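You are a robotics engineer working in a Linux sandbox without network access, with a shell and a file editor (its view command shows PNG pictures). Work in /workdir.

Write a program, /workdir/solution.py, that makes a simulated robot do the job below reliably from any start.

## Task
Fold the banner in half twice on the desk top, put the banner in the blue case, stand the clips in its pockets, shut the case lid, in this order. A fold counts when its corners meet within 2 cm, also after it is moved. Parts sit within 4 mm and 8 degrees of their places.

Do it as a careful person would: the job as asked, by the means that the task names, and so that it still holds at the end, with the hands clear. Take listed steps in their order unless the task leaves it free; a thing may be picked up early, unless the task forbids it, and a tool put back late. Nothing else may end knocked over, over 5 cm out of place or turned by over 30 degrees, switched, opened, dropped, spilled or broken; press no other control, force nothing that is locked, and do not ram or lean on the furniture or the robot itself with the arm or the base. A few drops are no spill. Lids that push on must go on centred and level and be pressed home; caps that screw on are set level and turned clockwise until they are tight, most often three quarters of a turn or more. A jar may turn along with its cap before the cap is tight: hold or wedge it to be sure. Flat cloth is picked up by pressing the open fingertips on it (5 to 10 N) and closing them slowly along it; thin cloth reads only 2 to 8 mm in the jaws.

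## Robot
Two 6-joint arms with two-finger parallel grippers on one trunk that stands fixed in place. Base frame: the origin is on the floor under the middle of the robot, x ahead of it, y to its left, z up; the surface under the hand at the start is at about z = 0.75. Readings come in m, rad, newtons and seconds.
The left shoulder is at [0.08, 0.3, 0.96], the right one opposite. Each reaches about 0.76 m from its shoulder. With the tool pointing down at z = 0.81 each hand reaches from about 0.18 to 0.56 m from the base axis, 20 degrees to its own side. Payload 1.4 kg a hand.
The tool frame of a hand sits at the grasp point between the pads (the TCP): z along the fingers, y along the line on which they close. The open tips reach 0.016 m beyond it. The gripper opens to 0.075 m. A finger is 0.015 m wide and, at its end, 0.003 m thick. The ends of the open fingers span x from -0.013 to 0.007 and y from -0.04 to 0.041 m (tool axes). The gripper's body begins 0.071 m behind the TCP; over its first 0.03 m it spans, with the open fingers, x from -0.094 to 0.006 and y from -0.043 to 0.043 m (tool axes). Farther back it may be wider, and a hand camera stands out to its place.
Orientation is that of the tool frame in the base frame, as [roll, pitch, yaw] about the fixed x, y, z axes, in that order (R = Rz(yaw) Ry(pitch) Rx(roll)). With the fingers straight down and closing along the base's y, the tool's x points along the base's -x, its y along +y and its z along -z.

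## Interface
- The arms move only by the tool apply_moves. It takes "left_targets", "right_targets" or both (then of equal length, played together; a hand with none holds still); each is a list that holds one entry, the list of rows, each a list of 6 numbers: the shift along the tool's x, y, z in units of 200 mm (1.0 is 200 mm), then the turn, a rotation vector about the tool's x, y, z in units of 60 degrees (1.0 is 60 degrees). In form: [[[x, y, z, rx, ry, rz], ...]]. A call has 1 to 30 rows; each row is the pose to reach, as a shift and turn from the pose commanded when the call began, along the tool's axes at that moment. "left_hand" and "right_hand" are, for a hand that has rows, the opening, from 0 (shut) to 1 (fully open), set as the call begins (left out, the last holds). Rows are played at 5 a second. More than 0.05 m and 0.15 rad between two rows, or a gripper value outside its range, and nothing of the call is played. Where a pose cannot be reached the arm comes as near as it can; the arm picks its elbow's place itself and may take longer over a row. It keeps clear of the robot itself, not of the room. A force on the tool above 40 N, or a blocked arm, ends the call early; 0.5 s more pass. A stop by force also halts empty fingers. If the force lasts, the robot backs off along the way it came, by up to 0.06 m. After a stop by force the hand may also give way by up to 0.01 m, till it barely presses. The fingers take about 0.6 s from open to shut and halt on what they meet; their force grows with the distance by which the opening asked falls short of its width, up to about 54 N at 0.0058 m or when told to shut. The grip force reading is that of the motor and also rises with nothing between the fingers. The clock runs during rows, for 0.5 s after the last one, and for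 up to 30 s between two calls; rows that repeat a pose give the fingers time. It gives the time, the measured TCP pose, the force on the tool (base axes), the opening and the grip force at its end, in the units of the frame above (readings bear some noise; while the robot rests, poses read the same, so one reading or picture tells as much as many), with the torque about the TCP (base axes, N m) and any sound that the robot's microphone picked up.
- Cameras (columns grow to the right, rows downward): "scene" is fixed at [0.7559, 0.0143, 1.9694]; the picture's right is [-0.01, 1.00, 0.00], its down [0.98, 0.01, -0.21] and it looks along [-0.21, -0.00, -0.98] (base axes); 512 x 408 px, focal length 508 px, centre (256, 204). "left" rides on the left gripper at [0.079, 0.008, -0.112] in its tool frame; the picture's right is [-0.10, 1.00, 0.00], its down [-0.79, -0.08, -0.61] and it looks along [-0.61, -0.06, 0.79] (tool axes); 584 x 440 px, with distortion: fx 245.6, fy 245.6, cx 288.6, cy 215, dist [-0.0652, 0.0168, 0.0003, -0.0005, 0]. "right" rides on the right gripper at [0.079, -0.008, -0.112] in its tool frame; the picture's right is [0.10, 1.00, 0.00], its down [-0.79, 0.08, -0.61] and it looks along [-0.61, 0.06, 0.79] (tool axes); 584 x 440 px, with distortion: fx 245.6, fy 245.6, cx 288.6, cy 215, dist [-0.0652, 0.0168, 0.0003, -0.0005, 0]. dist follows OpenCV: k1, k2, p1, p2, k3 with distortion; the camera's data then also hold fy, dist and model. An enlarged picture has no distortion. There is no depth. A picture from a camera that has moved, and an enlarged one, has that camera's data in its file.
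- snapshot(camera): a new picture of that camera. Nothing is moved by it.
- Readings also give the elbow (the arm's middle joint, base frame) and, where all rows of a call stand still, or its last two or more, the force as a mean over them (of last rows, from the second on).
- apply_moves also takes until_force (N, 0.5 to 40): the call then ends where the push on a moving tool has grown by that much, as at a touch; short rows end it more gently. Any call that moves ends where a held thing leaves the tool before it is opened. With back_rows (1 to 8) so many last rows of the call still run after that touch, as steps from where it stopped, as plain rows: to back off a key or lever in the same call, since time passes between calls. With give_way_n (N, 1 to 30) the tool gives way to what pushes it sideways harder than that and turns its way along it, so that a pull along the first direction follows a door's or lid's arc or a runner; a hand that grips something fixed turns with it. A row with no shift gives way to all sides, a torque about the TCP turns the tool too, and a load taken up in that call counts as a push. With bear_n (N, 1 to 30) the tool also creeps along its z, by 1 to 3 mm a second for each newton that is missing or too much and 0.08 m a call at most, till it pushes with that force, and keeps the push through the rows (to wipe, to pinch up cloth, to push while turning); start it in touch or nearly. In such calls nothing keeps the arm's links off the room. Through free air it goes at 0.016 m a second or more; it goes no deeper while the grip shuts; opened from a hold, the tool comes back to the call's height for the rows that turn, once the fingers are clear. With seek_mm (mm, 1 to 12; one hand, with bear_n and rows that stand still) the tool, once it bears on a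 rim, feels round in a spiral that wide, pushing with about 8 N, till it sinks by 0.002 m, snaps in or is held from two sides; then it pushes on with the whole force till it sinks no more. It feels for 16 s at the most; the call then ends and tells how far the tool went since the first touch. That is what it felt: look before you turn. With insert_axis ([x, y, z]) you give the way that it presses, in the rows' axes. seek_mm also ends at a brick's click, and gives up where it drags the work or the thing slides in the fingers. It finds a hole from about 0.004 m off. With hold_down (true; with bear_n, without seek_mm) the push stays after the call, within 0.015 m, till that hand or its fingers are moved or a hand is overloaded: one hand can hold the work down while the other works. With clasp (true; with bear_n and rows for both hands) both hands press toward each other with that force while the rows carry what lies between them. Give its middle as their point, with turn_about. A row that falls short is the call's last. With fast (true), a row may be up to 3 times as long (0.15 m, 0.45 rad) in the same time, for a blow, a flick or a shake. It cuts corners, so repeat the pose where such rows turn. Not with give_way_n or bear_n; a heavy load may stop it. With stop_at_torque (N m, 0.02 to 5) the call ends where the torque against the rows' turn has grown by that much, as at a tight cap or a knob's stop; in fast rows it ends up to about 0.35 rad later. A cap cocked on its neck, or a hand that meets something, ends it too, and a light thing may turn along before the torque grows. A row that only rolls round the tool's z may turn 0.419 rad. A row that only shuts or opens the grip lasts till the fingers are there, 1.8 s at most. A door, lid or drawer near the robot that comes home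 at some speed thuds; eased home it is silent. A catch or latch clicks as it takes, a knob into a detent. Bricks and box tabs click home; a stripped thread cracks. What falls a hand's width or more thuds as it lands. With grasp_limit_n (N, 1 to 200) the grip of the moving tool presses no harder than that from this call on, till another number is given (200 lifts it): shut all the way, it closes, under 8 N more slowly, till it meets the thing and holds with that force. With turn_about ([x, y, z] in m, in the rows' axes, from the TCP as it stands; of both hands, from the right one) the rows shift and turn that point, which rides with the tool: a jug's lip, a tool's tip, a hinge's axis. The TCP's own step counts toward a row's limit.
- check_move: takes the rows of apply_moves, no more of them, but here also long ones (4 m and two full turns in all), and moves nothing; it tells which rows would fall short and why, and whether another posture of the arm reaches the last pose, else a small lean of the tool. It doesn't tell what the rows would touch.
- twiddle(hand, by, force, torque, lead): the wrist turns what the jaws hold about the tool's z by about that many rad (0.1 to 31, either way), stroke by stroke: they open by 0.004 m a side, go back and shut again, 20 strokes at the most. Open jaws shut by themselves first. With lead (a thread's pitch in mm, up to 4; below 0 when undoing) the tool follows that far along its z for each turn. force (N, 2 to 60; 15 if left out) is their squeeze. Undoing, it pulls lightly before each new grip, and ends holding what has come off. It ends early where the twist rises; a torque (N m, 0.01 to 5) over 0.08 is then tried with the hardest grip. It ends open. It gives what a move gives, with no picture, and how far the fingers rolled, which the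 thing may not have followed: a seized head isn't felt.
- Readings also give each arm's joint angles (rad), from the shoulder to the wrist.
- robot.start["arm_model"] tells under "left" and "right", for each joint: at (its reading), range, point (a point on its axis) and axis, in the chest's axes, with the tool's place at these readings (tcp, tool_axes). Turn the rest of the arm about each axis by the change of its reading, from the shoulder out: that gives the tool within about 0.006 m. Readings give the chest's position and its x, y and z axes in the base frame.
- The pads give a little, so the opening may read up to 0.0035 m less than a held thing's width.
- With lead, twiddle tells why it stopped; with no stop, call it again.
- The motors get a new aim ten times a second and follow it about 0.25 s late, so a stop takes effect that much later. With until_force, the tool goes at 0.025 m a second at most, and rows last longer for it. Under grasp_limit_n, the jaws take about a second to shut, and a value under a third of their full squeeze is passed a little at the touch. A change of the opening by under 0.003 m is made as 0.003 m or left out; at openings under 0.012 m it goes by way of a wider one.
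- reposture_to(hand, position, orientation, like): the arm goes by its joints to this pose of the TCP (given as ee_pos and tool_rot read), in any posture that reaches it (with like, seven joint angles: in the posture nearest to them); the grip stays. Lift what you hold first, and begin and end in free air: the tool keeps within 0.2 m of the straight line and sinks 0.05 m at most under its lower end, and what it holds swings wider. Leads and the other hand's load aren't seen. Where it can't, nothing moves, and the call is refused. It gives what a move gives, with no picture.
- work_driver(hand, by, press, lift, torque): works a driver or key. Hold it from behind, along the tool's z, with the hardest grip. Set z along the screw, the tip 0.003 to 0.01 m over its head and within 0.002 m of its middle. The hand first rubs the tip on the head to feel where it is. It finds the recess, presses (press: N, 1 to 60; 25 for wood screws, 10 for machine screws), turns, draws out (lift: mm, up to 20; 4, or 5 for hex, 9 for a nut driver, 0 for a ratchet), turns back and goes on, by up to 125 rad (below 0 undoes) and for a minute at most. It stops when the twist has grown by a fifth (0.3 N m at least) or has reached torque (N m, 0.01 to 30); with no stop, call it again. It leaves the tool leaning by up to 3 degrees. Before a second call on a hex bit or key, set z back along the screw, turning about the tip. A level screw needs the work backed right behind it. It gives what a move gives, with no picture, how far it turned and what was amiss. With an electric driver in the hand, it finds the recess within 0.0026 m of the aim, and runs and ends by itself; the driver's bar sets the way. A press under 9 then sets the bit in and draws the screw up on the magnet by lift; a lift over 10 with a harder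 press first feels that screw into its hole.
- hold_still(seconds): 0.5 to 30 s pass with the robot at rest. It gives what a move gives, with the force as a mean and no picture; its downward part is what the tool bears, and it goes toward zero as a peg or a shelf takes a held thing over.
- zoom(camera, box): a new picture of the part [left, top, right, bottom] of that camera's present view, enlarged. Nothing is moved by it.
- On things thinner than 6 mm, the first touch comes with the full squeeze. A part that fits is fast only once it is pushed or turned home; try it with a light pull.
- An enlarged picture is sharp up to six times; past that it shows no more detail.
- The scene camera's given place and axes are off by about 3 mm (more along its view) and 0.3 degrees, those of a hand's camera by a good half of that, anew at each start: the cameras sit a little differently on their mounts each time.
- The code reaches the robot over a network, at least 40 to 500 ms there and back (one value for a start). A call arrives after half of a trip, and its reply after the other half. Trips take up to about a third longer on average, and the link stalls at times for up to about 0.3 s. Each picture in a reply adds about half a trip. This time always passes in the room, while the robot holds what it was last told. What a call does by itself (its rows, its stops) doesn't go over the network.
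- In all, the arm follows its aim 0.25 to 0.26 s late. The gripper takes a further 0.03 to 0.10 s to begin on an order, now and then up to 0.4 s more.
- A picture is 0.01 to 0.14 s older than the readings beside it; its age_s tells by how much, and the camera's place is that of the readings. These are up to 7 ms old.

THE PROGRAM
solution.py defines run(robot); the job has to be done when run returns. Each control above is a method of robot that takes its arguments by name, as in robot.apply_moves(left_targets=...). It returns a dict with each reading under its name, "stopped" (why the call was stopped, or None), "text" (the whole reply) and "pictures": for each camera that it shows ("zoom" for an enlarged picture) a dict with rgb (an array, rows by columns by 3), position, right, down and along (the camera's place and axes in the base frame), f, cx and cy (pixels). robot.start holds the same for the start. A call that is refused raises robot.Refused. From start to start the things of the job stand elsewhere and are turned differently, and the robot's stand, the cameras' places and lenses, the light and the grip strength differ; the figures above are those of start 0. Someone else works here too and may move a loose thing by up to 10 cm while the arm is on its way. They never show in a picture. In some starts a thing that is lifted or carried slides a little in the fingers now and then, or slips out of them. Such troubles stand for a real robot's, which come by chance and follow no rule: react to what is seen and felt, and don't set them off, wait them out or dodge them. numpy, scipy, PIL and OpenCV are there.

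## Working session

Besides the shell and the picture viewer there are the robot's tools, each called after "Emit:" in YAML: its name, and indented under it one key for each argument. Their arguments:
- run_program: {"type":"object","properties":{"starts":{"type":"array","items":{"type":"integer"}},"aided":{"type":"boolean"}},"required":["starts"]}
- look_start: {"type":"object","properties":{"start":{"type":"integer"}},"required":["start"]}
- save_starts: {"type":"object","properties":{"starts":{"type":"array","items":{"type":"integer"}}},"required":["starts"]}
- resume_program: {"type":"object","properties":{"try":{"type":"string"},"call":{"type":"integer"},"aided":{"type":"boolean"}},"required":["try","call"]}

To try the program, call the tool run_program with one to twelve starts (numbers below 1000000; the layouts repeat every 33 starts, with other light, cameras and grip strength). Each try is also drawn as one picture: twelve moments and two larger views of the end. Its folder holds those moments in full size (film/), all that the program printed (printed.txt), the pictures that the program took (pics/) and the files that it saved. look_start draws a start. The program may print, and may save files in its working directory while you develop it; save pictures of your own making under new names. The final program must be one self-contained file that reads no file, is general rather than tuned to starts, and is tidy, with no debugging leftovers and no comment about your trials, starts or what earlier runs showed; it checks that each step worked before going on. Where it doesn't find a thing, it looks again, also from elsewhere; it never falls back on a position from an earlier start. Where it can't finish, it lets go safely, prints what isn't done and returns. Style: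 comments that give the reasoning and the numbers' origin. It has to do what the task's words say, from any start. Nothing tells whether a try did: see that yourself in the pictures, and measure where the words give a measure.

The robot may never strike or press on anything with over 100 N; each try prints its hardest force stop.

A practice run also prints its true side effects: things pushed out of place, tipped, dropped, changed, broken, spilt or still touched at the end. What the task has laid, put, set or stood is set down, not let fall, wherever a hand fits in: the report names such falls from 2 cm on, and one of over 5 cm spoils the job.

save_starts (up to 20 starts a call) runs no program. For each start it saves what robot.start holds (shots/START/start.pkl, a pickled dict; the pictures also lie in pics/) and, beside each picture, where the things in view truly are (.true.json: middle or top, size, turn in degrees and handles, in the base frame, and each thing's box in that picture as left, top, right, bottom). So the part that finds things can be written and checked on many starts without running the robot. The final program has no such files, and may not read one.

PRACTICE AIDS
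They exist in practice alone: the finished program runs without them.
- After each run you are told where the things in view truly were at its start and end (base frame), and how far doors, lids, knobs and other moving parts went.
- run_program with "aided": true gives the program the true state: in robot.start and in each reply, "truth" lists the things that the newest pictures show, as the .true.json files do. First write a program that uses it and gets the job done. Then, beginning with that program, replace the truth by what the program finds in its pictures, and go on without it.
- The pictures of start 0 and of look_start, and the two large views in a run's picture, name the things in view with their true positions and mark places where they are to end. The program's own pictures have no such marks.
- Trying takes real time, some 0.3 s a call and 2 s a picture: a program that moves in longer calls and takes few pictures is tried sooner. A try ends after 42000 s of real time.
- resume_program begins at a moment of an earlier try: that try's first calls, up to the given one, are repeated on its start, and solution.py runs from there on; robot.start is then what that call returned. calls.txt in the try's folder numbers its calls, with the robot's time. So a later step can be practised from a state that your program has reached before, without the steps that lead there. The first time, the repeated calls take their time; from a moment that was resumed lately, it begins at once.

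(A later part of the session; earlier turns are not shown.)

```bash
cd /workdir; cat src/55_spread.py
```

```text
# ---------------------------------------------------------------------------------------------
# Spreading the banner out
# ---------------------------------------------------------------------------------------------

DIAGONAL = np.hypot(LONG, SHORT)
GRIP_INSET = 0.02  # a pinched corner is held about this far in
DROPS = {LONG: SHORT - GRIP_INSET, DIAGONAL: LONG * SHORT / DIAGONAL}
APEX_ASIDE = (LONG**2 - SHORT**2) / (2 * DIAGONAL)  # of the free corners from the diagonal's middle
HEM = 0.042  # a pleat this far behind a corner leaves the corner itself free
BEAM_X = 0.163  # the front of the beam that carries the arms


def length_held(span):
    """Which of the banner's lengths is taken to lie between hands that have it taut this far apart."""
    return DIAGONAL if span > LONG - 0.01 else LONG


class Spreader(ClothHands):
    """Opens the heap out: by a corner, then by the diagonal, then by a long side.

    Each time the banner is hung and laid down again, the part that hung lowest trails behind, smooth and easy to take.
    """

    def __init__(self, arms, eyes):
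        super().__init__(arms, eyes)
        self.flat_lane, self.tried = None, []

    def take_any(self, view):
        """Pinch the tip that is most like a corner. Returns the hand that holds it, or None."""
        def unlikeness(tip):
            return tip.angle - 5 * norm(tip.place - view.middle)

        tips = sorted(view.tips, key=unlikeness)[:4] + [view.tip_toward([-1, side]) for side in (-1, 0, 1)]
        choices = [choice for tip, hand in product(tips, HANDS) for choice in self.pinch_choices(hand, tip, ON_HEAP)[:1]]
        # A tip that has been tried in vain gives way to another.
        pinch = min(choices, default=None, key=lambda choice: unlikeness(choice.tip) + 0.3 * choice.cost + 0.3 * (choice.hand == "right")
                    + sum(norm(choice.tip.place - place) < 0.03 for place in self.tried))
        if pinch is None:
            raise Trouble("the banner is out of reach")
        self.tried.append(pinch.tip.place)
        return pinch.hand if self.pinch([pinch]) else None

    def take_trailing(self, hand, expected, most_unlike):
        """Pinch the corner that trails about there, while the other hand keeps its hold. Returns whether that worked."""
        other = self.arms.aim[OTHER[hand]]

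        def unlikeness(tip):
            return 10 * norm(tip.place - expected.place) + abs(wrap(bearing(tip.inward) - bearing(expected.inward))) + max(tip.angle - 1.7, 0)

        def tip_in(view):
            dbg_view(view, self)
            tips = view.tips + [view.tip_toward(-expected.inward)] if view.found else []
            return min((tip for tip in tips if view.seen[tip.index] and unlikeness(tip) < most_unlike), key=unlikeness, default=None)

        self.park([hand])
        tip = tip_in(self.eyes.banner())
        if tip is None:
            # The arm that holds may hide it from the scene camera.
            above = at(np.maximum(expected.place - [0.03, 0], [0.29, -1]), 0.2)
            hovers = [upright(hand, above, outward(hand, above) + twist) for twist in (0, 0.4, -0.4, 0.8, -0.8)]
            hover = max(hovers, key=lambda pose: round(min(between_arms({hand: pose, OTHER[hand]: other}), 2 * ARM_ROOM), 2))
            if not self.travel({hand: hover}, {hand: FULL_GAP}, 0.12, wait=2):
                tip = tip_in(self.eyes.banner_near(hand, expected.place, LAYER, 0.22))
        if tip is None:
            return False
        log('trailing', hand[0], 'exp', mm(expected.place), 'off', mm(tip.place - expected.place), 'from holder', mm(norm(tip.place - other[0][:2])), round(unlikeness(tip), 1))
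        choices = [choice for choice in self.pinch_choices(hand, tip, ON_TIP)[:40] if all(
            between_arms({hand: choice.pose(rise), OTHER[hand]: other}) > ARM_ROOM for rise in (0, 0.1))]
        return bool(choices) and self.pinch(choices[:1])

    def take_tail(self, holder):
        """Hung by any point, the banner's lowest point is a corner: lay that down sideways for the other hand to take."""
        arms, way = self.arms, np.array([0.0, SIDE[holder]])
        # Clear of the case, and where one hand can hold it high and the other reach it.
        beside = self.case.place[1]
        y = max(beside + 0.19, -0.13) if holder == "left" else np.clip(beside + 0.4, 0.03, 0.22)
        place = np.array([max(self.edge + 0.12, 0.36), y])

        def station(point, height, lean=0.0):
            # Leaning the way it goes, the hand leaves room over the tail.
            axes = turn(np.append(across(way), 0) * lean) @ tool(outward(holder, point))
            return fingertips_at(holder, at(point, height), axes)

        midway = (fingertips(arms.aim[holder])[:2] + place + 0.1 * way) / 2
        if arms.go(holder, station(midway, 0.3), station(place, 0.53), speed=0.3, wait=2):
            return False
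        if not self.shake({holder: np.append(SWING * way, -0.03)}):
            return False
        dbg_hung(self, 'single', holder)
        path = [station(place + along * way, height, lean) for along, height, lean in ((0.1, 0.42, 0), (0.26, 0.28, 0.3), (0.38, 0.2, 0.6))]
        if arms.go(holder, *path, speed=0.3) or not self.holds(holder):
            return False
        return self.take_trailing(OTHER[holder], Tip.square(place + 0.04 * way, way), 3.2)

    def hanging_lane(self):
        """Where the banner can hang and be shaken clear of the case and of the robot."""
        return Lane([max(self.edge + 0.07, 0.31), max(self.case.place[1] + 0.39, 0.0)], 0.0)

    def stretch(self, grasp):
        """Lift the banner with both hands and draw it taut. Returns the grasp as it is then, or None."""
        lane, height = self.hanging_lane(), grasp.drop + 0.06
        if not self.hang(grasp, lane):
            return None
        # The arms are soft: where the hands no longer follow, the cloth is taut.
        while grasp.span < DIAGONAL and grasp.span - self.span() < 0.022:
            grasp = grasp.spanning(grasp.span + 0.025)
            if not self.carry([grasp.poses(lane, -HANG_BACK, height)], 0.1):
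                return None
        log('taut', mm(self.span() - 0.008)); dbg_hung(self, 'taut')
        return grasp.spanning(self.span() - 0.008)

    def stretch_corners(self, span):
        """The same for hands that hold a corner each and start this far apart."""
        aim = self.arms.aim
        slant = bearing(aim["left"][0] - aim["right"][0]) - np.pi / 2
        # Hands that point nearly along their arms take least room; a twisted grip does no harm at this stage.
        axes = {hand: tool(np.clip(wrap(yaw_of(aim[hand][1]) - slant) + 0.4 * SIDE[hand], -0.7, 0.7) - 0.4 * SIDE[hand]) for hand in HANDS}
        grasp = self.stretch(Grasp(axes, {hand: SIDE[hand] * span / 2 for hand in HANDS}, DROPS[LONG]))
        return grasp and Grasp(axes, grasp.lefts, DROPS[length_held(grasp.span)])

    def leave_to(self, holder):
        """The other hand lets go of the hanging banner."""
        self.arms.grip({OTHER[holder]: 0.05})
        self.park([OTHER[holder]])

    def take_diagonal(self, holder):
        """Each hand in turn takes the lowest corner, till the two hold opposite ones. Returns the grasp, or None."""
        # Good holds on the diagonal measured 0.46 to 0.49 m; in the end a worse one will do.
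        for least in (0.45, 0.44, 0.41, 0.0):
            grasp = self.take_tail(holder) and self.stretch_corners(0.33)
            if not grasp or grasp.span > least:
                return grasp
            holder = OTHER[holder]
            self.leave_to(holder)

    def ease_when_flat(self, lane):
        """What it costs to take the banner, to turn it over and to fold it, where it lies in a lane."""
        return sum(pinching_cost(self.best_pair([lane.sides(ahead, LONG)], ON_FLAT, PLEAT)) for ahead in (HEM, SHORT / 2))

    def plan_lay(self, grasp):
        """The best lane in which to lay the banner down, away from the robot."""
        held, backs = length_held(grasp.span), (0.035, 0.06, 0.085)
        if held == LONG and self.flat_lane:
            return self.flat_lane
        lanes = self.lanes((LONG, LONG) if held == LONG else (0, grasp.span), grasp.drop, [0.0], backs)
        lane, cost = self.best_lane(grasp, lanes, [(grasp.drop, 0.012)], self.ease_when_flat if held == LONG else lambda lane: 0)
        log('lane', mm(lane.origin), round(lane.slant, 2), 'cost', round(cost, 1))
        self.flat_lane = lane if held == LONG else self.flat_lane
        return lane

    def lay(self, grasp):
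        """Shake the banner and lay it down. Returns the lane, or None.

        Its lower edge goes down between the robot and the desk and is drawn up over the desk's edge,
        which opens corners that are bent under.
        """
        lane, drop = self.plan_lay(grasp), grasp.drop
        aloft = Lane([self.hanging_lane().origin[0], lane.origin[1]], 0.0)
        if not (self.carry([grasp.poses(aloft, -HANG_BACK, drop + 0.07)]) and self.shake_out(aloft)):
            return None
        dbg_hung(self, 'shaken')
        brink = self.edge - lane.origin[0]
        gap = brink - min((self.edge - BEAM_X) * 0.6, 0.05)
        stations = [(gap, drop - 0.08), (brink + 0.05, drop - 0.11), (0.6 * drop, 0.07), (drop - 0.035, 0.03), (drop, 0.012)]
        laid = (self.carry([grasp.poses(lane, gap, drop + 0.04)], 0.12, wait=5)
                and self.carry([grasp.poses(lane, *station) for station in stations], [0.12, 0.12, 0.15, 0.12, 0.08]))
        return lane if laid else None

    def upper_corner(self, lane):
        """For the banner laid down by its diagonal: the hand on whose side the upper layer's free corner lies, and about where.

        Only one face is printed, with a stripe along each short side, so just one of the two layers shows a stripe:
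        the upper one if the middle, where they overlap, shows print too.
        """
        view = self.eyes.banner()
        if view.found:
            lane = Lane(lane.point(lane.local(view.line - lane.origin)[:, 0].min()), lane.slant)
        striped = max(HANDS, key=lambda hand: view.printed(lane, (0, 0.1), sorted([0.02 * SIDE[hand], 0.25 * SIDE[hand]])))
        # The middle's share of print measured over 0.16 on the front and under 0.02 on the back.
        hand = striped if view.printed(lane, (0.13, 0.3), (-0.08, 0.08)) > 0.07 else OTHER[striped]
        dbg_view(view, self); log('upper', hand, 'striped', striped, round(view.printed(lane, (0.13, 0.3), (-0.08, 0.08)), 2))
        return hand, Tip.square(lane.point(0.015, SIDE[hand] * APEX_ASIDE), lane.ahead)

    def open_out(self, view):
        """Take the heap up and lay it down by a long side. A hand that took the lower layer's corner would twist it."""
        holder = self.take_any(view)
        grasp = holder and self.take_diagonal(holder)
        for _ in range(3):
            lane = grasp and self.lay(grasp)
            if not lane:
                break
            if length_held(grasp.span) == LONG:
                self.release(dict.fromkeys(HANDS, 0.6 * lane.ahead), 0.05)
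                break
            taker, corner = self.upper_corner(lane)
            self.release({taker: 0.6 * lane.ahead}, 0.05)
            grasp = self.take_trailing(taker, corner, 2.4) and self.stretch_corners(0.27)
            if grasp and grasp.span < SHORT + 0.01:
                self.leave_to(OTHER[taker])
                grasp = self.take_diagonal(OTHER[taker])
        self.let_go()

    def turn_over(self, pinches):
        """Lay the banner down anew by a pleat behind each near corner, so that its far edge trails and is drawn flat.

        A pinched corner stays creased; these are only turned up in a hem, which falls open when it next hangs.
        """
        grasp = self.pinch(pinches, flat=True) and self.stretch(Grasp.of(pinches, SHORT - HEM - ON_TIP / 2))
        lane = grasp and self.lay(grasp)
        if lane:
            self.release(dict.fromkeys(HANDS, lane.ahead), 0.04)
        self.let_go()
        return bool(lane)

    def measure(self, slant=0.0):
        """The banner as a sheet, from a picture that it fills."""
        line = self.look().line
        low, high = line.min(0) - 0.03, line.max(0) + 0.03
        return Sheet(BannerView(self.eyes.desk(low, high), low, high), slant)

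    @staticmethod
    def is_open(sheet):
        """Whether the banner lies in one layer but for its edges, with a long side toward the robot."""
        return (sheet.view.area > 0.55 * LONG * SHORT and -0.06 < sheet.width - LONG < 0.02
                and all(55 < np.degrees(corner.angle) < 130 for corner in sheet.near))

    @staticmethod
    def is_smooth(sheet, most_lack):
        """Whether its near edge has its whole length and two whole corners."""
        return sheet.width > LONG - 0.012 and all(corner.lack < most_lack and 80 < np.degrees(corner.angle) < 103 for corner in sheet.near)

    def spread(self, rounds, make_room):
        """Returns the sheet once both long edges in turn have lain smooth toward the robot, or None."""
        turns, smooth, self.tried = 0, False, []
        for _ in range(rounds):
            make_room()
            sheet = self.measure(); dbg_sheet(self, sheet)
            # Blur takes up to 5 mm off a whole corner; one that is turned in lacks 11 mm or more.
            was_smooth, smooth = smooth, self.is_open(sheet) and self.is_smooth(sheet, 0.007 + 0.001 * turns)
            if smooth and was_smooth and sheet.depths.min() > SHORT - HEM - 0.03 or dbg_enough(self, sheet, turns):
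                return sheet
            pinches = turns < 6 and self.is_open(sheet) and self.best_pair([sheet.on_sides(HEM)], ON_TIP, PLEAT)
            log('ROUND', 'turn' if pinches else 'diagonal', smooth)
            if pinches:
                turns, smooth = turns + 1, self.turn_over(pinches) and smooth
            else:
                turns, smooth = 0, False
                self.open_out(self.look())
        return None
```

```bash
cd /workdir; cat src/60_fold.py src/65_stow.py; cat dev/e23.py
```

```text
# ---------------------------------------------------------------------------------------------
# Folding
# ---------------------------------------------------------------------------------------------

OVERDRAW = 0.03  # the folded banner is drawn on by this much once it lies, which pulls it straight


def draping(drop):
    """Ahead and height from the hang till the crease is down. The lower edges graze the desk, so they trail instead of tucking under."""
    return [(-0.05 - OVERDRAW, drop + 0.03), (-0.01 - OVERDRAW, drop - 0.015), (0.5 * drop, 0.45 * drop), (drop - 0.015, 0.025), (drop, 0.012)]


class Folder(Spreader):
    """Each fold: pinch a pleat on its line and lift it, so that both halves hang down alike, then lay them down.

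    The corners are never gripped: they hang free and trail side by side.
    """

    def fold_once(self, sheet):
        """Long side onto long side, with a hand at each end of the crease. Returns the strip if the corners meet, else None."""
        pinches = self.best_pair([sheet.on_sides(SHORT / 2)], ON_FLAT, PLEAT)
        if pinches and self.pinch(pinches, flat=True):
            grasp, crease = Grasp.of(pinches, (SHORT - ON_FLAT) / 2), Lane.behind([p.tip for p in pinches])
            stations = draping(grasp.drop)
            lanes = self.lanes((LONG, LONG), SHORT / 2, [0.0], (0.07, 0.1, 0.13))
            lane = self.best_lane(grasp, lanes, [stations[-1], stations[0]], lambda lane: 3 * norm(lane.origin - sheet.origin))[0]
            log('plan', [(mm(p.tip.place), round(np.degrees(p.yaw)), p.tilt) for p in pinches], mm(lane.origin))
            # Straight up at first, so that neither half is rolled over on the desk.
            if (self.carry([grasp.poses(crease, -0.02, grasp.drop)], 0.15) and self.hang(grasp, Lane(lane.point(-0.015), lane.slant))
                    and (dbg_halves(self, 'hung', lane) or self.shake_out(lane, 0.05, self.beats)) and (dbg_halves(self, 'still', lane) or
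                    self.carry([grasp.poses(lane, *station) for station in stations], 0.1))):
                dbg_halves(self, 'down', lane)
                self.release(dict.fromkeys(HANDS, lane.ahead), 0.04)
        self.let_go()
        strip = self.measure()
        return strip if dbg_fold(self, 1, strip) else None

    def packet_pinch(self, tip):
        """The right hand's best pinch at the middle of the packet's side, with the packet to the fingers' left, or None."""
        return next((p for p in self.pinch_choices("right", tip, ON_PACKET, SCOOP, 4) if p.closing @ across(heading(p.yaw)) > 0), None)

    def plan_second_fold(self, strip):
        """The pinch at the strip's very middle, the lane to lay it in and the hand's poses there; or None."""
        tip = Tip.side(strip.point(strip.depth / 2 - PLEAT_INSET), strip.ahead)
        pinch = min((p for hand in HANDS for p in self.pinch_choices(hand, tip, ON_FLAT, MIDDLE, 2)), key=lambda p: p.cost, default=None)
        if pinch is None:
            return None

        def poses(lane):
            axes = tool(pinch.yaw + lane.slant + np.pi / 2 - strip.slant, pinch.tilt)
            return [fingertips_at(pinch.hand, at(lane.point(ahead), height), axes) for ahead, height in draping((LONG - ON_FLAT) / 2)]

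        def cost(lane):
            path, onward = poses(lane), self.packet_pinch(lane.ends(LONG / 2)[0])
            lacks = [0.03 - self.case.clearance(pinch.hand, path[-1])] + [0.1 * (0.05 - joint_room(pinch.hand, *pose)) for pose in path]
            return (lane.cost + 200 * np.maximum(lacks, 0).sum() + 3 * np.arccos(-path[-1][1][2, 2])
                    + pinching_cost(onward and [onward]) + 2 * abs(lane.point(LONG / 2)[0] - self.case.place[0]))

        lane = min(self.lanes((SHORT / 2, SHORT / 2), LONG / 2, (-np.pi / 2, -1.3, -1.05), (0.04, 0.08, 0.12)), key=cost)
        log('plan', pinch.hand, mm(tip.place), round(np.degrees(pinch.yaw)), pinch.tilt, mm(lane.origin), round(lane.slant, 2), round(cost(lane), 1))
        return pinch, lane, poses(lane)

    def fold_again(self, strip):
        """One end of the strip onto the other; it is narrow enough to hang straight from one hand.

        Returns the packet if the corners meet, else None.
        """
        arms, plan = self.arms, self.plan_second_fold(strip)
        if plan is None:
            return None
        pinch, lane, path = plan
        hand = pinch.hand
        if self.pinch([pinch], flat=True):
            lifted = fingertips_at(hand, at(pinch.anchor, LONG / 2 + 0.03), arms.aim[hand][1])
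            if not (arms.go(hand, lifted, raised(path[0], 0.02), speed=0.12, wait=8) or dbg_single(self, hand, lane) or arms.go(hand, *path, speed=0.1)):
                self.release({hand: lane.ahead}, 0.04)
        self.let_go()
        packet = self.measure(lane.slant)
        return packet if dbg_fold(self, 2, packet) else None
# ---------------------------------------------------------------------------------------------
# Putting the banner in the case
# ---------------------------------------------------------------------------------------------

BAY_X = (DIVIDER_X[1] + CASE_INSIDE) / 2  # the middle of the banner's part of the case


class Stower(Folder):
    """Takes the packet by the middle of a short side, all layers together, and draws it into the case."""

    def stow(self, packet):
        """The packet's lane leads toward the case, with the crease ahead. Returns whether it is in."""
        self.locate_case()
        arms, case = self.arms, self.case
        pinch = self.packet_pinch(packet.ends(packet.depth)[0])
        log('STOW', pinch and (mm(pinch.tip.place), pinch.tilt))
        if pinch is None or not self.pinch([pinch]):
            return False
        dbg_hung(self, 'lifted')
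        # Where the fingers are when the packet's middle is at the case's; the pinched loop is shorter by what it stands up.
        rest = LONG / 4 - (pinch.anchor - packet.origin) @ packet.ahead

        def station(y, height):
            return fingertips_at("right", case.point([BAY_X, y, height]), yawed(case.yaw) @ turn([0.2, 0, 0]) @ tool(0, 0.25))

        start = case.local(at(pinch.anchor, 0))[1]
        path = [station(max(start - 0.04, 0.19), 0.08), station(0.14, 0.095), station(0.08, 0.09), station(0.02, 0.065), station(rest - 0.01, 0.055)]
        if arms.go("right", *path, speed=0.1, wait=1) or not self.holds("right"):
            return False
        dbg_hung(self, 'over')
        arms.go("right", station(rest, CASE_FLOOR + 0.012), speed=0.05)
        self.release({"right": -0.8 * across(heading(case.yaw))})
        self.park()
        return self.stowed()

    def stowed(self):
        """Whether the banner lies within the walls and clear of the pockets."""
        eyes = self.eyes
        self.locate_case()
        low, high = self.case.place - 0.2, self.case.place + [0.2, 0.3]
        view = BannerView(eyes.desk(low, high), low, high, 0.015)
        dbg_view(view, self)
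        if not view.found:
            return False
        local = self.case.local(np.column_stack([view.line, np.zeros(len(view.line))]))
        log('STOWED x', mm([local[:, 0].min(), local[:, 0].max()]), 'y', mm([local[:, 1].min(), local[:, 1].max()]))
        dbg_fold(self, 3, Lane([0, 0], 0))
        return local[:, 0].min() > DIVIDER_X[0] - 0.003 and np.abs(local[:, :2]).max() < CASE_HALF
def main(robot):
    CAP[0]=720
    n=which(robot); a,e=begin(robot)
    clips,cloth=ClipHands(a,e),Stower(a,e)
    S=[0,1,2,4,5,6,7,11,13,16,22,24]; k=S.index(n) if n in S else n
    cloth.beats=(0,3)[k%2]; cloth.enough=3
    log('variant',cloth.beats)
    packet=None
    for attempt in range(4):
        flat=cloth.spread(12,clips.clear_lane)
        if not flat: break
        checkpoint('flat',a,e)
        strip=cloth.fold_once(flat)
        packet=strip and cloth.fold_again(strip)
        if packet and (cloth.worst<0.025 or a.state['time']>400 or k%3==0): break
    if packet: log('STOW RESULT',cloth.stow(packet))
    cloth.let_go(); checkpoint('stowed',a,e)
    clips.stand_clips(); checkpoint('clips',a,e)
    LidHand(a,e).shut_lid(); log('ALL DONE')
```

```bash
cd /workdir; cat src/10_motion.py
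```

```text
import re
from copy import copy
from functools import lru_cache
from itertools import chain, islice, product

import numpy as np
import cv2
from scipy import ndimage
from scipy.optimize import least_squares
from scipy.spatial.transform import Rotation

# ---------------------------------------------------------------------------------------------
# Geometry of the arms
# ---------------------------------------------------------------------------------------------

HANDS = ("left", "right")
SIDE = {"left": 1.0, "right": -1.0}
OTHER = {"left": "right", "right": "left"}
DESK_Z = 0.75
TIP = 0.016  # the fingertips reach this far beyond the TCP
FULL_GAP = 0.075
ROW_TIME, LONGEST_ROW = 0.2, 0.125
UP = np.array([0.0, 0.0, 1.0])
POINTING_DOWN = np.diag([-1.0, 1.0, -1.0])

# Link sizes and joint ranges, read off robot.start["arm_model"].
ARM_ROOT = {hand: np.array([0.06, 0.3 * SIDE[hand]]) for hand in HANDS}
SHOULDER_OUT, SHOULDER_Z = 0.02, 0.96
UPPER_ARM, FOREARM, WRIST_LINK, ELBOW_ZERO = 0.264, 0.2523, 0.074, 0.240
WRIST_TO_TCP = np.array([0.0437, 0.0, 0.1664])
JOINT_LOW = np.array([-2.58, -1.536, 0.30, -1.536, -1.536, -2.059])
JOINT_HIGH = np.array([2.58, 2.059, 3.054, 1.536, 1.536, 2.059])
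# Where there is a choice the elbow is kept bent: stretched, its friction can read as a force of 40 N on the tool.
ELBOW_BENT = 0.58
MOST_TWIST = 1.92  # of the hand's yaw from the arm's own direction: the last joint's range, less a margin
# Friction stops each joint short of its command; this is four fifths of that angle, so as not to overshoot.
JOINT_DRAG = np.radians([0.25, 1.0, 0.8, 0.6, 0.35, 0.6])
# Spheres (x, y, z, radius in the tool's axes) round wrist, gripper, fingers and camera, sized from pictures.
HAND_SPHERES = np.array([[-0.044, 0, -0.166, 0.045], [-0.044, 0, -0.115, 0.052], [-0.04, 0.035, -0.07, 0.035],
                         [-0.04, -0.035, -0.07, 0.035], [-0.02, 0.035, -0.03, 0.022], [-0.02, -0.035, -0.03, 0.022],
                         [-0.003, 0.025, 0.004, 0.012], [-0.003, -0.025, 0.004, 0.012], [0.035, 0, -0.125, 0.022],
                         [0.079, 0, -0.112, 0.025]])
# The robot refuses poses that it reckons too near to itself; these margins cover how its reckoning differs from the spheres.
ARM_ROOM, TRUNK_ROOM = 0.02, 0.015
# Reasons for a stop that a sticking joint can also set off.
FALSE_ALARMS = ("arm was blocked", "fell short")


class Trouble(Exception):
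    """A step failed in a way that the program cannot mend."""


def unit(v):
    return np.asarray(v, float) / (np.linalg.norm(v) + 1e-12)


def norm(v):
    return float(np.linalg.norm(v))


def wrap(angle, period=2 * np.pi):
    return (angle + period / 2) % period - period / 2


def bearing(v):
    return float(np.arctan2(v[1], v[0]))


def heading(angle):
    return np.array([np.cos(angle), np.sin(angle)])


def across(v):
    """The plane vector v turned a quarter turn to the left."""
    return np.array([-v[1], v[0]])


def at(xy, height):
    """The point this high above the desk."""
    return np.array([xy[0], xy[1], DESK_Z + height])


def turn(rotvec):
    return cv2.Rodrigues(np.asarray(rotvec, float))[0]


def yawed(yaw):
    return turn(UP * yaw)


def turn_between(a, b):
    """Rotation vector, in base axes, that takes orientation a to b."""
    return Rotation.from_matrix(b @ a.T).as_rotvec()


def tool(yaw, tilt=0.0, toward=None):
    """Fingers down, closing across the direction yaw, then swung out by tilt toward a bearing."""
    toward = yaw if toward is None else toward
    axis = np.array([np.sin(toward), -np.cos(toward), 0.0])
    return turn(axis * tilt) @ turn(UP * yaw) @ POINTING_DOWN


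def outward(hand, point):
    """The bearing of a point as seen from the arm's first joint."""
    return bearing(np.asarray(point)[:2] - ARM_ROOT[hand])


def joints_for(hand, position, axes):
    """Inverse kinematics: the six joint angles, and by how far (m) the pose is beyond the stretched arm."""
    wrist = position - axes @ WRIST_TO_TCP
    swing = outward(hand, wrist)
    local = turn(-UP * swing) @ axes
    sideways = np.arcsin(np.clip(local[1, 2], -1, 1))
    pitch = np.arctan2(local[0, 2], local[2, 2]) % (2 * np.pi)
    roll = bearing(((turn([0, pitch, 0]) @ turn([-sideways, 0, 0])).T @ local)[:, 0])
    out = norm(wrist[:2] - ARM_ROOT[hand]) - SHOULDER_OUT - WRIST_LINK * np.sin(pitch)
    up = wrist[2] - SHOULDER_Z - WRIST_LINK * np.cos(pitch)
    span = np.hypot(out, up)
    bend = np.arccos(np.clip((span**2 - UPPER_ARM**2 - FOREARM**2) / (2 * UPPER_ARM * FOREARM), -1, 1))
    shoulder = np.arctan2(out, up) - np.arctan2(FOREARM * np.sin(bend), UPPER_ARM + FOREARM * np.cos(bend))
    elbow = bend + ELBOW_ZERO
    joints = np.array([swing, shoulder, elbow, wrap(pitch - shoulder - elbow), sideways, roll])
    return joints, max(0.0, span - UPPER_ARM - FOREARM)


def pose_for(hand, joints):
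    """Forward kinematics."""
    swing, shoulder, elbow, wrist, sideways, roll = joints
    slopes = np.array([shoulder, shoulder + elbow - ELBOW_ZERO, shoulder + elbow + wrist])
    links = np.array([UPPER_ARM, FOREARM, WRIST_LINK])
    centre = np.append(ARM_ROOT[hand] + heading(swing) * (SHOULDER_OUT + links @ np.sin(slopes)),
                       SHOULDER_Z + links @ np.cos(slopes))
    axes = turn(UP * swing) @ turn([0, slopes[2], 0]) @ turn([-sideways, 0, 0]) @ turn(UP * roll)
    return centre + axes @ WRIST_TO_TCP, axes


def jacobian(hand, joints):
    """Shift and turn of the tool (rows) for each joint (columns)."""
    position, axes = pose_for(hand, joints)
    nudged = [pose_for(hand, joints + 1e-5 * step) for step in np.eye(6)]
    return np.array([np.append(p - position, turn_between(axes, r)) for p, r in nudged]).T / 1e-5


def joint_room(hand, position, axes, elbow=ELBOW_BENT):
    """How far (rad) the joint nearest to a limit stays from it at this pose; below 0 if out of reach."""
    joints, beyond = joints_for(hand, position, axes)
    return float(min(*(joints - JOINT_LOW), *(JOINT_HIGH - joints), joints[2] - elbow)) - 10 * beyond


def blend(a, b, share):
    return a[0] + (b[0] - a[0]) * share, turn(turn_between(a[1], b[1]) * share) @ a[1]


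def stride(a, b):
    """The distance between two poses; as in a row's limits, 3 rad count as a metre."""
    return max(norm(b[0] - a[0]), norm(turn_between(a[1], b[1])) / 3)


def within_reach(hand, pose, elbow=0.0):
    """The pose, with the fingers swung outward as far as it takes to keep the joints off their limits."""
    point, axes = pose
    pivot = np.append(-across(heading(outward(hand, point))), 0)
    best, most = pose, -np.inf
    for tilt in np.arange(0, 1.2, 0.03):
        leaning = turn(pivot * tilt) @ axes
        room = joint_room(hand, point, leaning, elbow)
        if room > 0.05:
            return point, leaning
        if room > most + 0.01:
            best, most = (point, leaning), room
    return best


def swung(hand, a, b, share):
    """A pose between a and b on an arc round the arm's root, on which no joint turns the long way round."""
    polar = [np.array([outward(hand, p), norm(p[:2] - ARM_ROOT[hand]), p[2]]) for p, _ in (a, b)]
    swing, radius, z = polar[0] + share * (polar[1] - polar[0])
    joints = [joints_for(hand, *pose)[0] for pose in (a, b)]
    axes = pose_for(hand, joints[0] + share * (joints[1] - joints[0]))[1]
    return np.append(ARM_ROOT[hand] + radius * heading(swing), z), axes


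def arm_spheres(hand, pose):
    """Middles and radii of spheres that hold the arm from the middle of the upper arm on."""
    point, axes = pose
    swing, shoulder, elbow, wrist = joints_for(hand, point, axes)[0][:4]

    def along(slope):
        return np.append(np.sin(slope) * heading(swing), np.cos(slope))

    joint = np.append(ARM_ROOT[hand] + SHOULDER_OUT * heading(swing), SHOULDER_Z) + UPPER_ARM * along(shoulder)
    forearm = joint + np.outer(np.linspace(0, FOREARM, 5), along(shoulder + elbow - ELBOW_ZERO))
    motor = point - axes @ WRIST_TO_TCP + 0.055 * along(shoulder + elbow + wrist - np.pi / 2)
    middles = np.vstack([forearm, motor, point + HAND_SPHERES[:, :3] @ axes.T, joint - 0.1 * along(shoulder)])
    return middles, np.concatenate([[0.065] + [0.05] * 4, [0.042], HAND_SPHERES[:, 3], [0.045]])


def between_arms(poses):
    """How far the two arms stay from each other."""
    (left, left_radii), (right, right_radii) = (arm_spheres(hand, poses[hand]) for hand in HANDS)
    return float((np.linalg.norm(left[:, None] - right, axis=-1) - left_radii[:, None] - right_radii).min())


def off_trunk(hand, pose):
    """How far the hand stays from the beam that carries the arms, whose size is that which check_move keeps off."""
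    middles, radii = arm_spheres(hand, pose)
    return float((np.linalg.norm(np.maximum(np.abs(middles) - [0.166, 0.44, 0.871], 0), axis=1) - radii).min())


def off_desk(hand, pose):
    """How far the gripper's body and the camera stay above the desk."""
    middles, radii = arm_spheres(hand, pose)
    return float((middles[:, 2] - radii)[radii >= 0.025].min() - DESK_Z)


def yaw_of(axes):
    """The yaw that tool() was given, for a tool that leans by less than a quarter turn."""
    lean = np.cross(axes[:, 2], -UP)
    return bearing(turn(unit(lean) * np.arccos(np.clip(-axes[2, 2], -1, 1))) @ -axes[:, 0])


def upright(hand, point, yaw=None, room=0.15):
    """The pose at a point with the fingers as near to vertical as the reach allows."""
    point, out = np.array(point, float), outward(hand, point)
    yaw = out if yaw is None else out + np.clip(wrap(yaw - out), -1.8, 1.8)
    poses = [(point, tool(yaw, tilt, out)) for tilt in np.arange(0, 1.6, 0.04)]
    rooms = [min(joint_room(hand, *pose), room) for pose in poses]
    return poses[int(np.argmax(rooms))]


def fingertips(pose):
    return pose[0] + TIP * pose[1][:, 2]


def fingertips_at(hand, point, axes):
    """The pose with the fingertips at a point, its axes turned and swung outward no more than the joints require."""
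    out = outward(hand, point)
    twist = wrap(yaw_of(axes) - out)
    axes = yawed(np.clip(twist, -MOST_TWIST, MOST_TWIST) - twist) @ axes
    best, most = None, -np.inf
    for tilt in np.arange(0, 1.6, 0.04):
        leaning = turn(np.append(-across(heading(out)), 0) * tilt) @ axes
        pose = point - TIP * leaning[:, 2], leaning
        room = joint_room(hand, *pose)
        if room > 0.11:
            return pose
        if room > most + 0.01:
            best, most = pose, room
    return best


def both_at(places, axes):
    """Poses for both hands' fingertips at these places, leaning apart as far as the arms need room."""
    pivot = np.append(across(unit((places["left"] - places["right"])[:2])), 0)
    best, most = None, -np.inf
    for lean in np.arange(0, 0.71, 0.1):
        poses = {hand: fingertips_at(hand, places[hand], turn(pivot * lean * SIDE[hand]) @ axes[hand]) for hand in HANDS}
        room = between_arms(poses)
        if room > ARM_ROOM:
            return poses
        if room > most:
            best, most = poses, room
    return best


class Arms:
    """Moves the hands to true poses in the base frame, making up for the joints' zero errors and friction."""

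    def __init__(self, robot):
        self.robot = robot
        self.state = robot.start
        self.zero_error = {hand: np.zeros(6) for hand in HANDS}
        self.sent, self.aim, self.lead = {}, {}, {}
        self.clicks, self.adrift = 0, set()
        for hand in HANDS:
            self.take_reading_as_aim(hand)

    def reading(self, hand):
        axes = Rotation.from_euler("xyz", self.state[hand + "_tool_rot"]).as_matrix()
        return np.array(self.state[hand + "_ee_pos"]), axes

    def joints(self, hand):
        return joints_for(hand, *self.reading(hand))[0] + self.zero_error[hand]

    def pose(self, hand):
        return pose_for(hand, self.joints(hand))

    def gap(self, hand):
        return self.state[hand + "_finger_gap"]

    def set_zero_error(self, hand, zero_error):
        self.aim[hand] = pose_for(hand, joints_for(hand, *self.aim[hand])[0] + zero_error - self.zero_error[hand])
        self.zero_error[hand] = zero_error

    def take_reading_as_aim(self, hand):
        self.sent[hand], self.aim[hand], self.lead[hand] = self.reading(hand), self.pose(hand), np.zeros(6)

    def regain(self, hand):
        """Rows count from the commanded pose, which is only roughly known after a stop: this sets it anew, in free air."""
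        if hand in self.adrift:
            point, axes = self.sent[hand]
            self.state = self.robot.reposture_to(hand=hand, position=point.tolist(), like=list(self.state[hand + "_joint angles"]),
                                                 orientation=Rotation.from_matrix(axes).as_euler("xyz").tolist())
            self.adrift.remove(hand)

    def _commands(self, hand, poses):
        """The poses to ask for: each joint's command leads by its drag in the direction in which it moves."""
        commands, before = [], joints_for(hand, *self.aim[hand])[0]
        for pose in poses:
            joints, lead = joints_for(hand, *pose)[0], self.lead[hand]
            self.lead[hand] = np.clip(lead + 3 * (joints - before), np.minimum(lead, -JOINT_DRAG), np.maximum(lead, JOINT_DRAG))
            commands.append(pose_for(hand, np.clip(joints + self.lead[hand] - self.zero_error[hand], JOINT_LOW, JOINT_HIGH)))
            before = joints
        return commands

    def _play(self, rows, gaps=None, **options):
        """One call of apply_moves. Returns why it ended early, if it did."""
        commands = {hand: self._commands(hand, poses) for hand, poses in rows.items()}
        for hand, poses in commands.items():
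            origin, axes = self.sent[hand]
            options[hand + "_targets"] = [[
                (axes.T @ (p - origin) / 0.2).tolist() + (axes.T @ turn_between(axes, r) / (np.pi / 3)).tolist()
                for p, r in poses]]
            if max(map(stride, [self.sent[hand]] + poses, poses)) > 0.049:
                options["fast"] = True
        for hand, gap in (gaps or {}).items():
            options[hand + "_hand"] = float(np.clip(gap / FULL_GAP, 0, 1))
        self.state = self.robot.apply_moves(**options)
        self.clicks += "click" in self.state["text"]
        stopped = self.state["stopped"]
        short = re.search(r"out of reach.*?row (\d+)", self.state["text"])
        if short and not stopped:
            stopped = f"fell short in row {short[1]}"
        for hand in HANDS if stopped else ():
            # A stop also makes an idle hand's present place its command.
            self.take_reading_as_aim(hand)
            self.adrift.add(hand)
        for hand in () if stopped else rows:
            self.sent[hand], self.aim[hand] = commands[hand][-1], rows[hand][-1]
        return stopped

    def follow(self, paths, speed=0.2, gaps=None, wait=0, **options):
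        """Move the hands in step through their waypoints; speed is in m/s, or a list with one for each leg."""
        legs = len(next(iter(paths.values())))
        rows = {hand: [] for hand in paths}
        for leg, pace in enumerate(np.broadcast_to(speed, legs)):
            ends = {hand: (path[leg - 1] if leg else self.aim[hand], path[leg]) for hand, path in paths.items()}
            count = max(1, int(np.ceil(max(stride(*pair) for pair in ends.values()) / (ROW_TIME * pace))))
            shares = np.arange(1, count + 1) / count
            if leg == legs - 1 and pace > 0.15:
                shares = np.insert(shares, -1, 1 - 0.25 / count)  # a gentle stop, as the wrist trails
            for hand, pair in ends.items():
                rows[hand] += [within_reach(hand, blend(*pair, share)) for share in shares]
        return self.play(rows, gaps, wait, **options)

    def play(self, rows, gaps=None, wait=0, despite=FALSE_ALARMS, **options):
        """Any number of rows; a hand that has fewer waits for the other. A stop for a reason in despite is passed over once."""
        count = max(map(len, rows.values())) + wait
        steps = {hand: [self.aim[hand]] for hand in rows}
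        for index in range(count):
            ends = {hand: (steps[hand][-1], poses[min(index, len(poses) - 1)]) for hand, poses in rows.items()}
            parts = 1 + int(max(stride(*pair) for pair in ends.values()) / LONGEST_ROW)
            for hand, pair in ends.items():
                steps[hand] += [blend(*pair, part / parts) for part in range(1, parts + 1)]
        for first in range(1, len(next(iter(steps.values()))), 30):
            stopped = self._play({hand: poses[first:first + 30] for hand, poses in steps.items()}, gaps, **options)
            row = re.search(r"in row (\d+)", stopped or "")
            if row and any(reason in stopped for reason in despite):
                rest = {hand: poses[min(first + int(row[1]), len(poses)) - 1:] for hand, poses in steps.items()}
                return self.play(rest, gaps, despite=(), **options)
            if stopped:
                return stopped
        return None

    def go(self, hand, *waypoints, gap=None, **options):
        return self.follow({hand: list(waypoints)}, gaps=None if gap is None else {hand: gap}, **options)

    def grip(self, gaps, **options):
        return self.play({hand: [self.aim[hand]] for hand in gaps}, gaps, **options)

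    def settle(self, hands, tolerance=0.001, tries=4):
        """Nudge the joints' commands till the hands, which must be free of contact, rest at their aims."""
        for _ in range(tries):
            off = [hand for hand in hands if stride(self.pose(hand), self.aim[hand]) > tolerance]
            if not off:
                return
            for hand in off:
                miss = joints_for(hand, *self.aim[hand])[0] - self.joints(hand)
                way = np.sign(miss)
                # A joint sticks till its command is a whole drag ahead; what it already has of that counts.
                lead = way * np.maximum(way * (self.lead[hand] + miss), 0.8 * JOINT_DRAG)
                self.lead[hand] = np.where(np.abs(miss) > 0.001, lead, self.lead[hand])
            self.play({hand: [self.aim[hand]] for hand in off})
```

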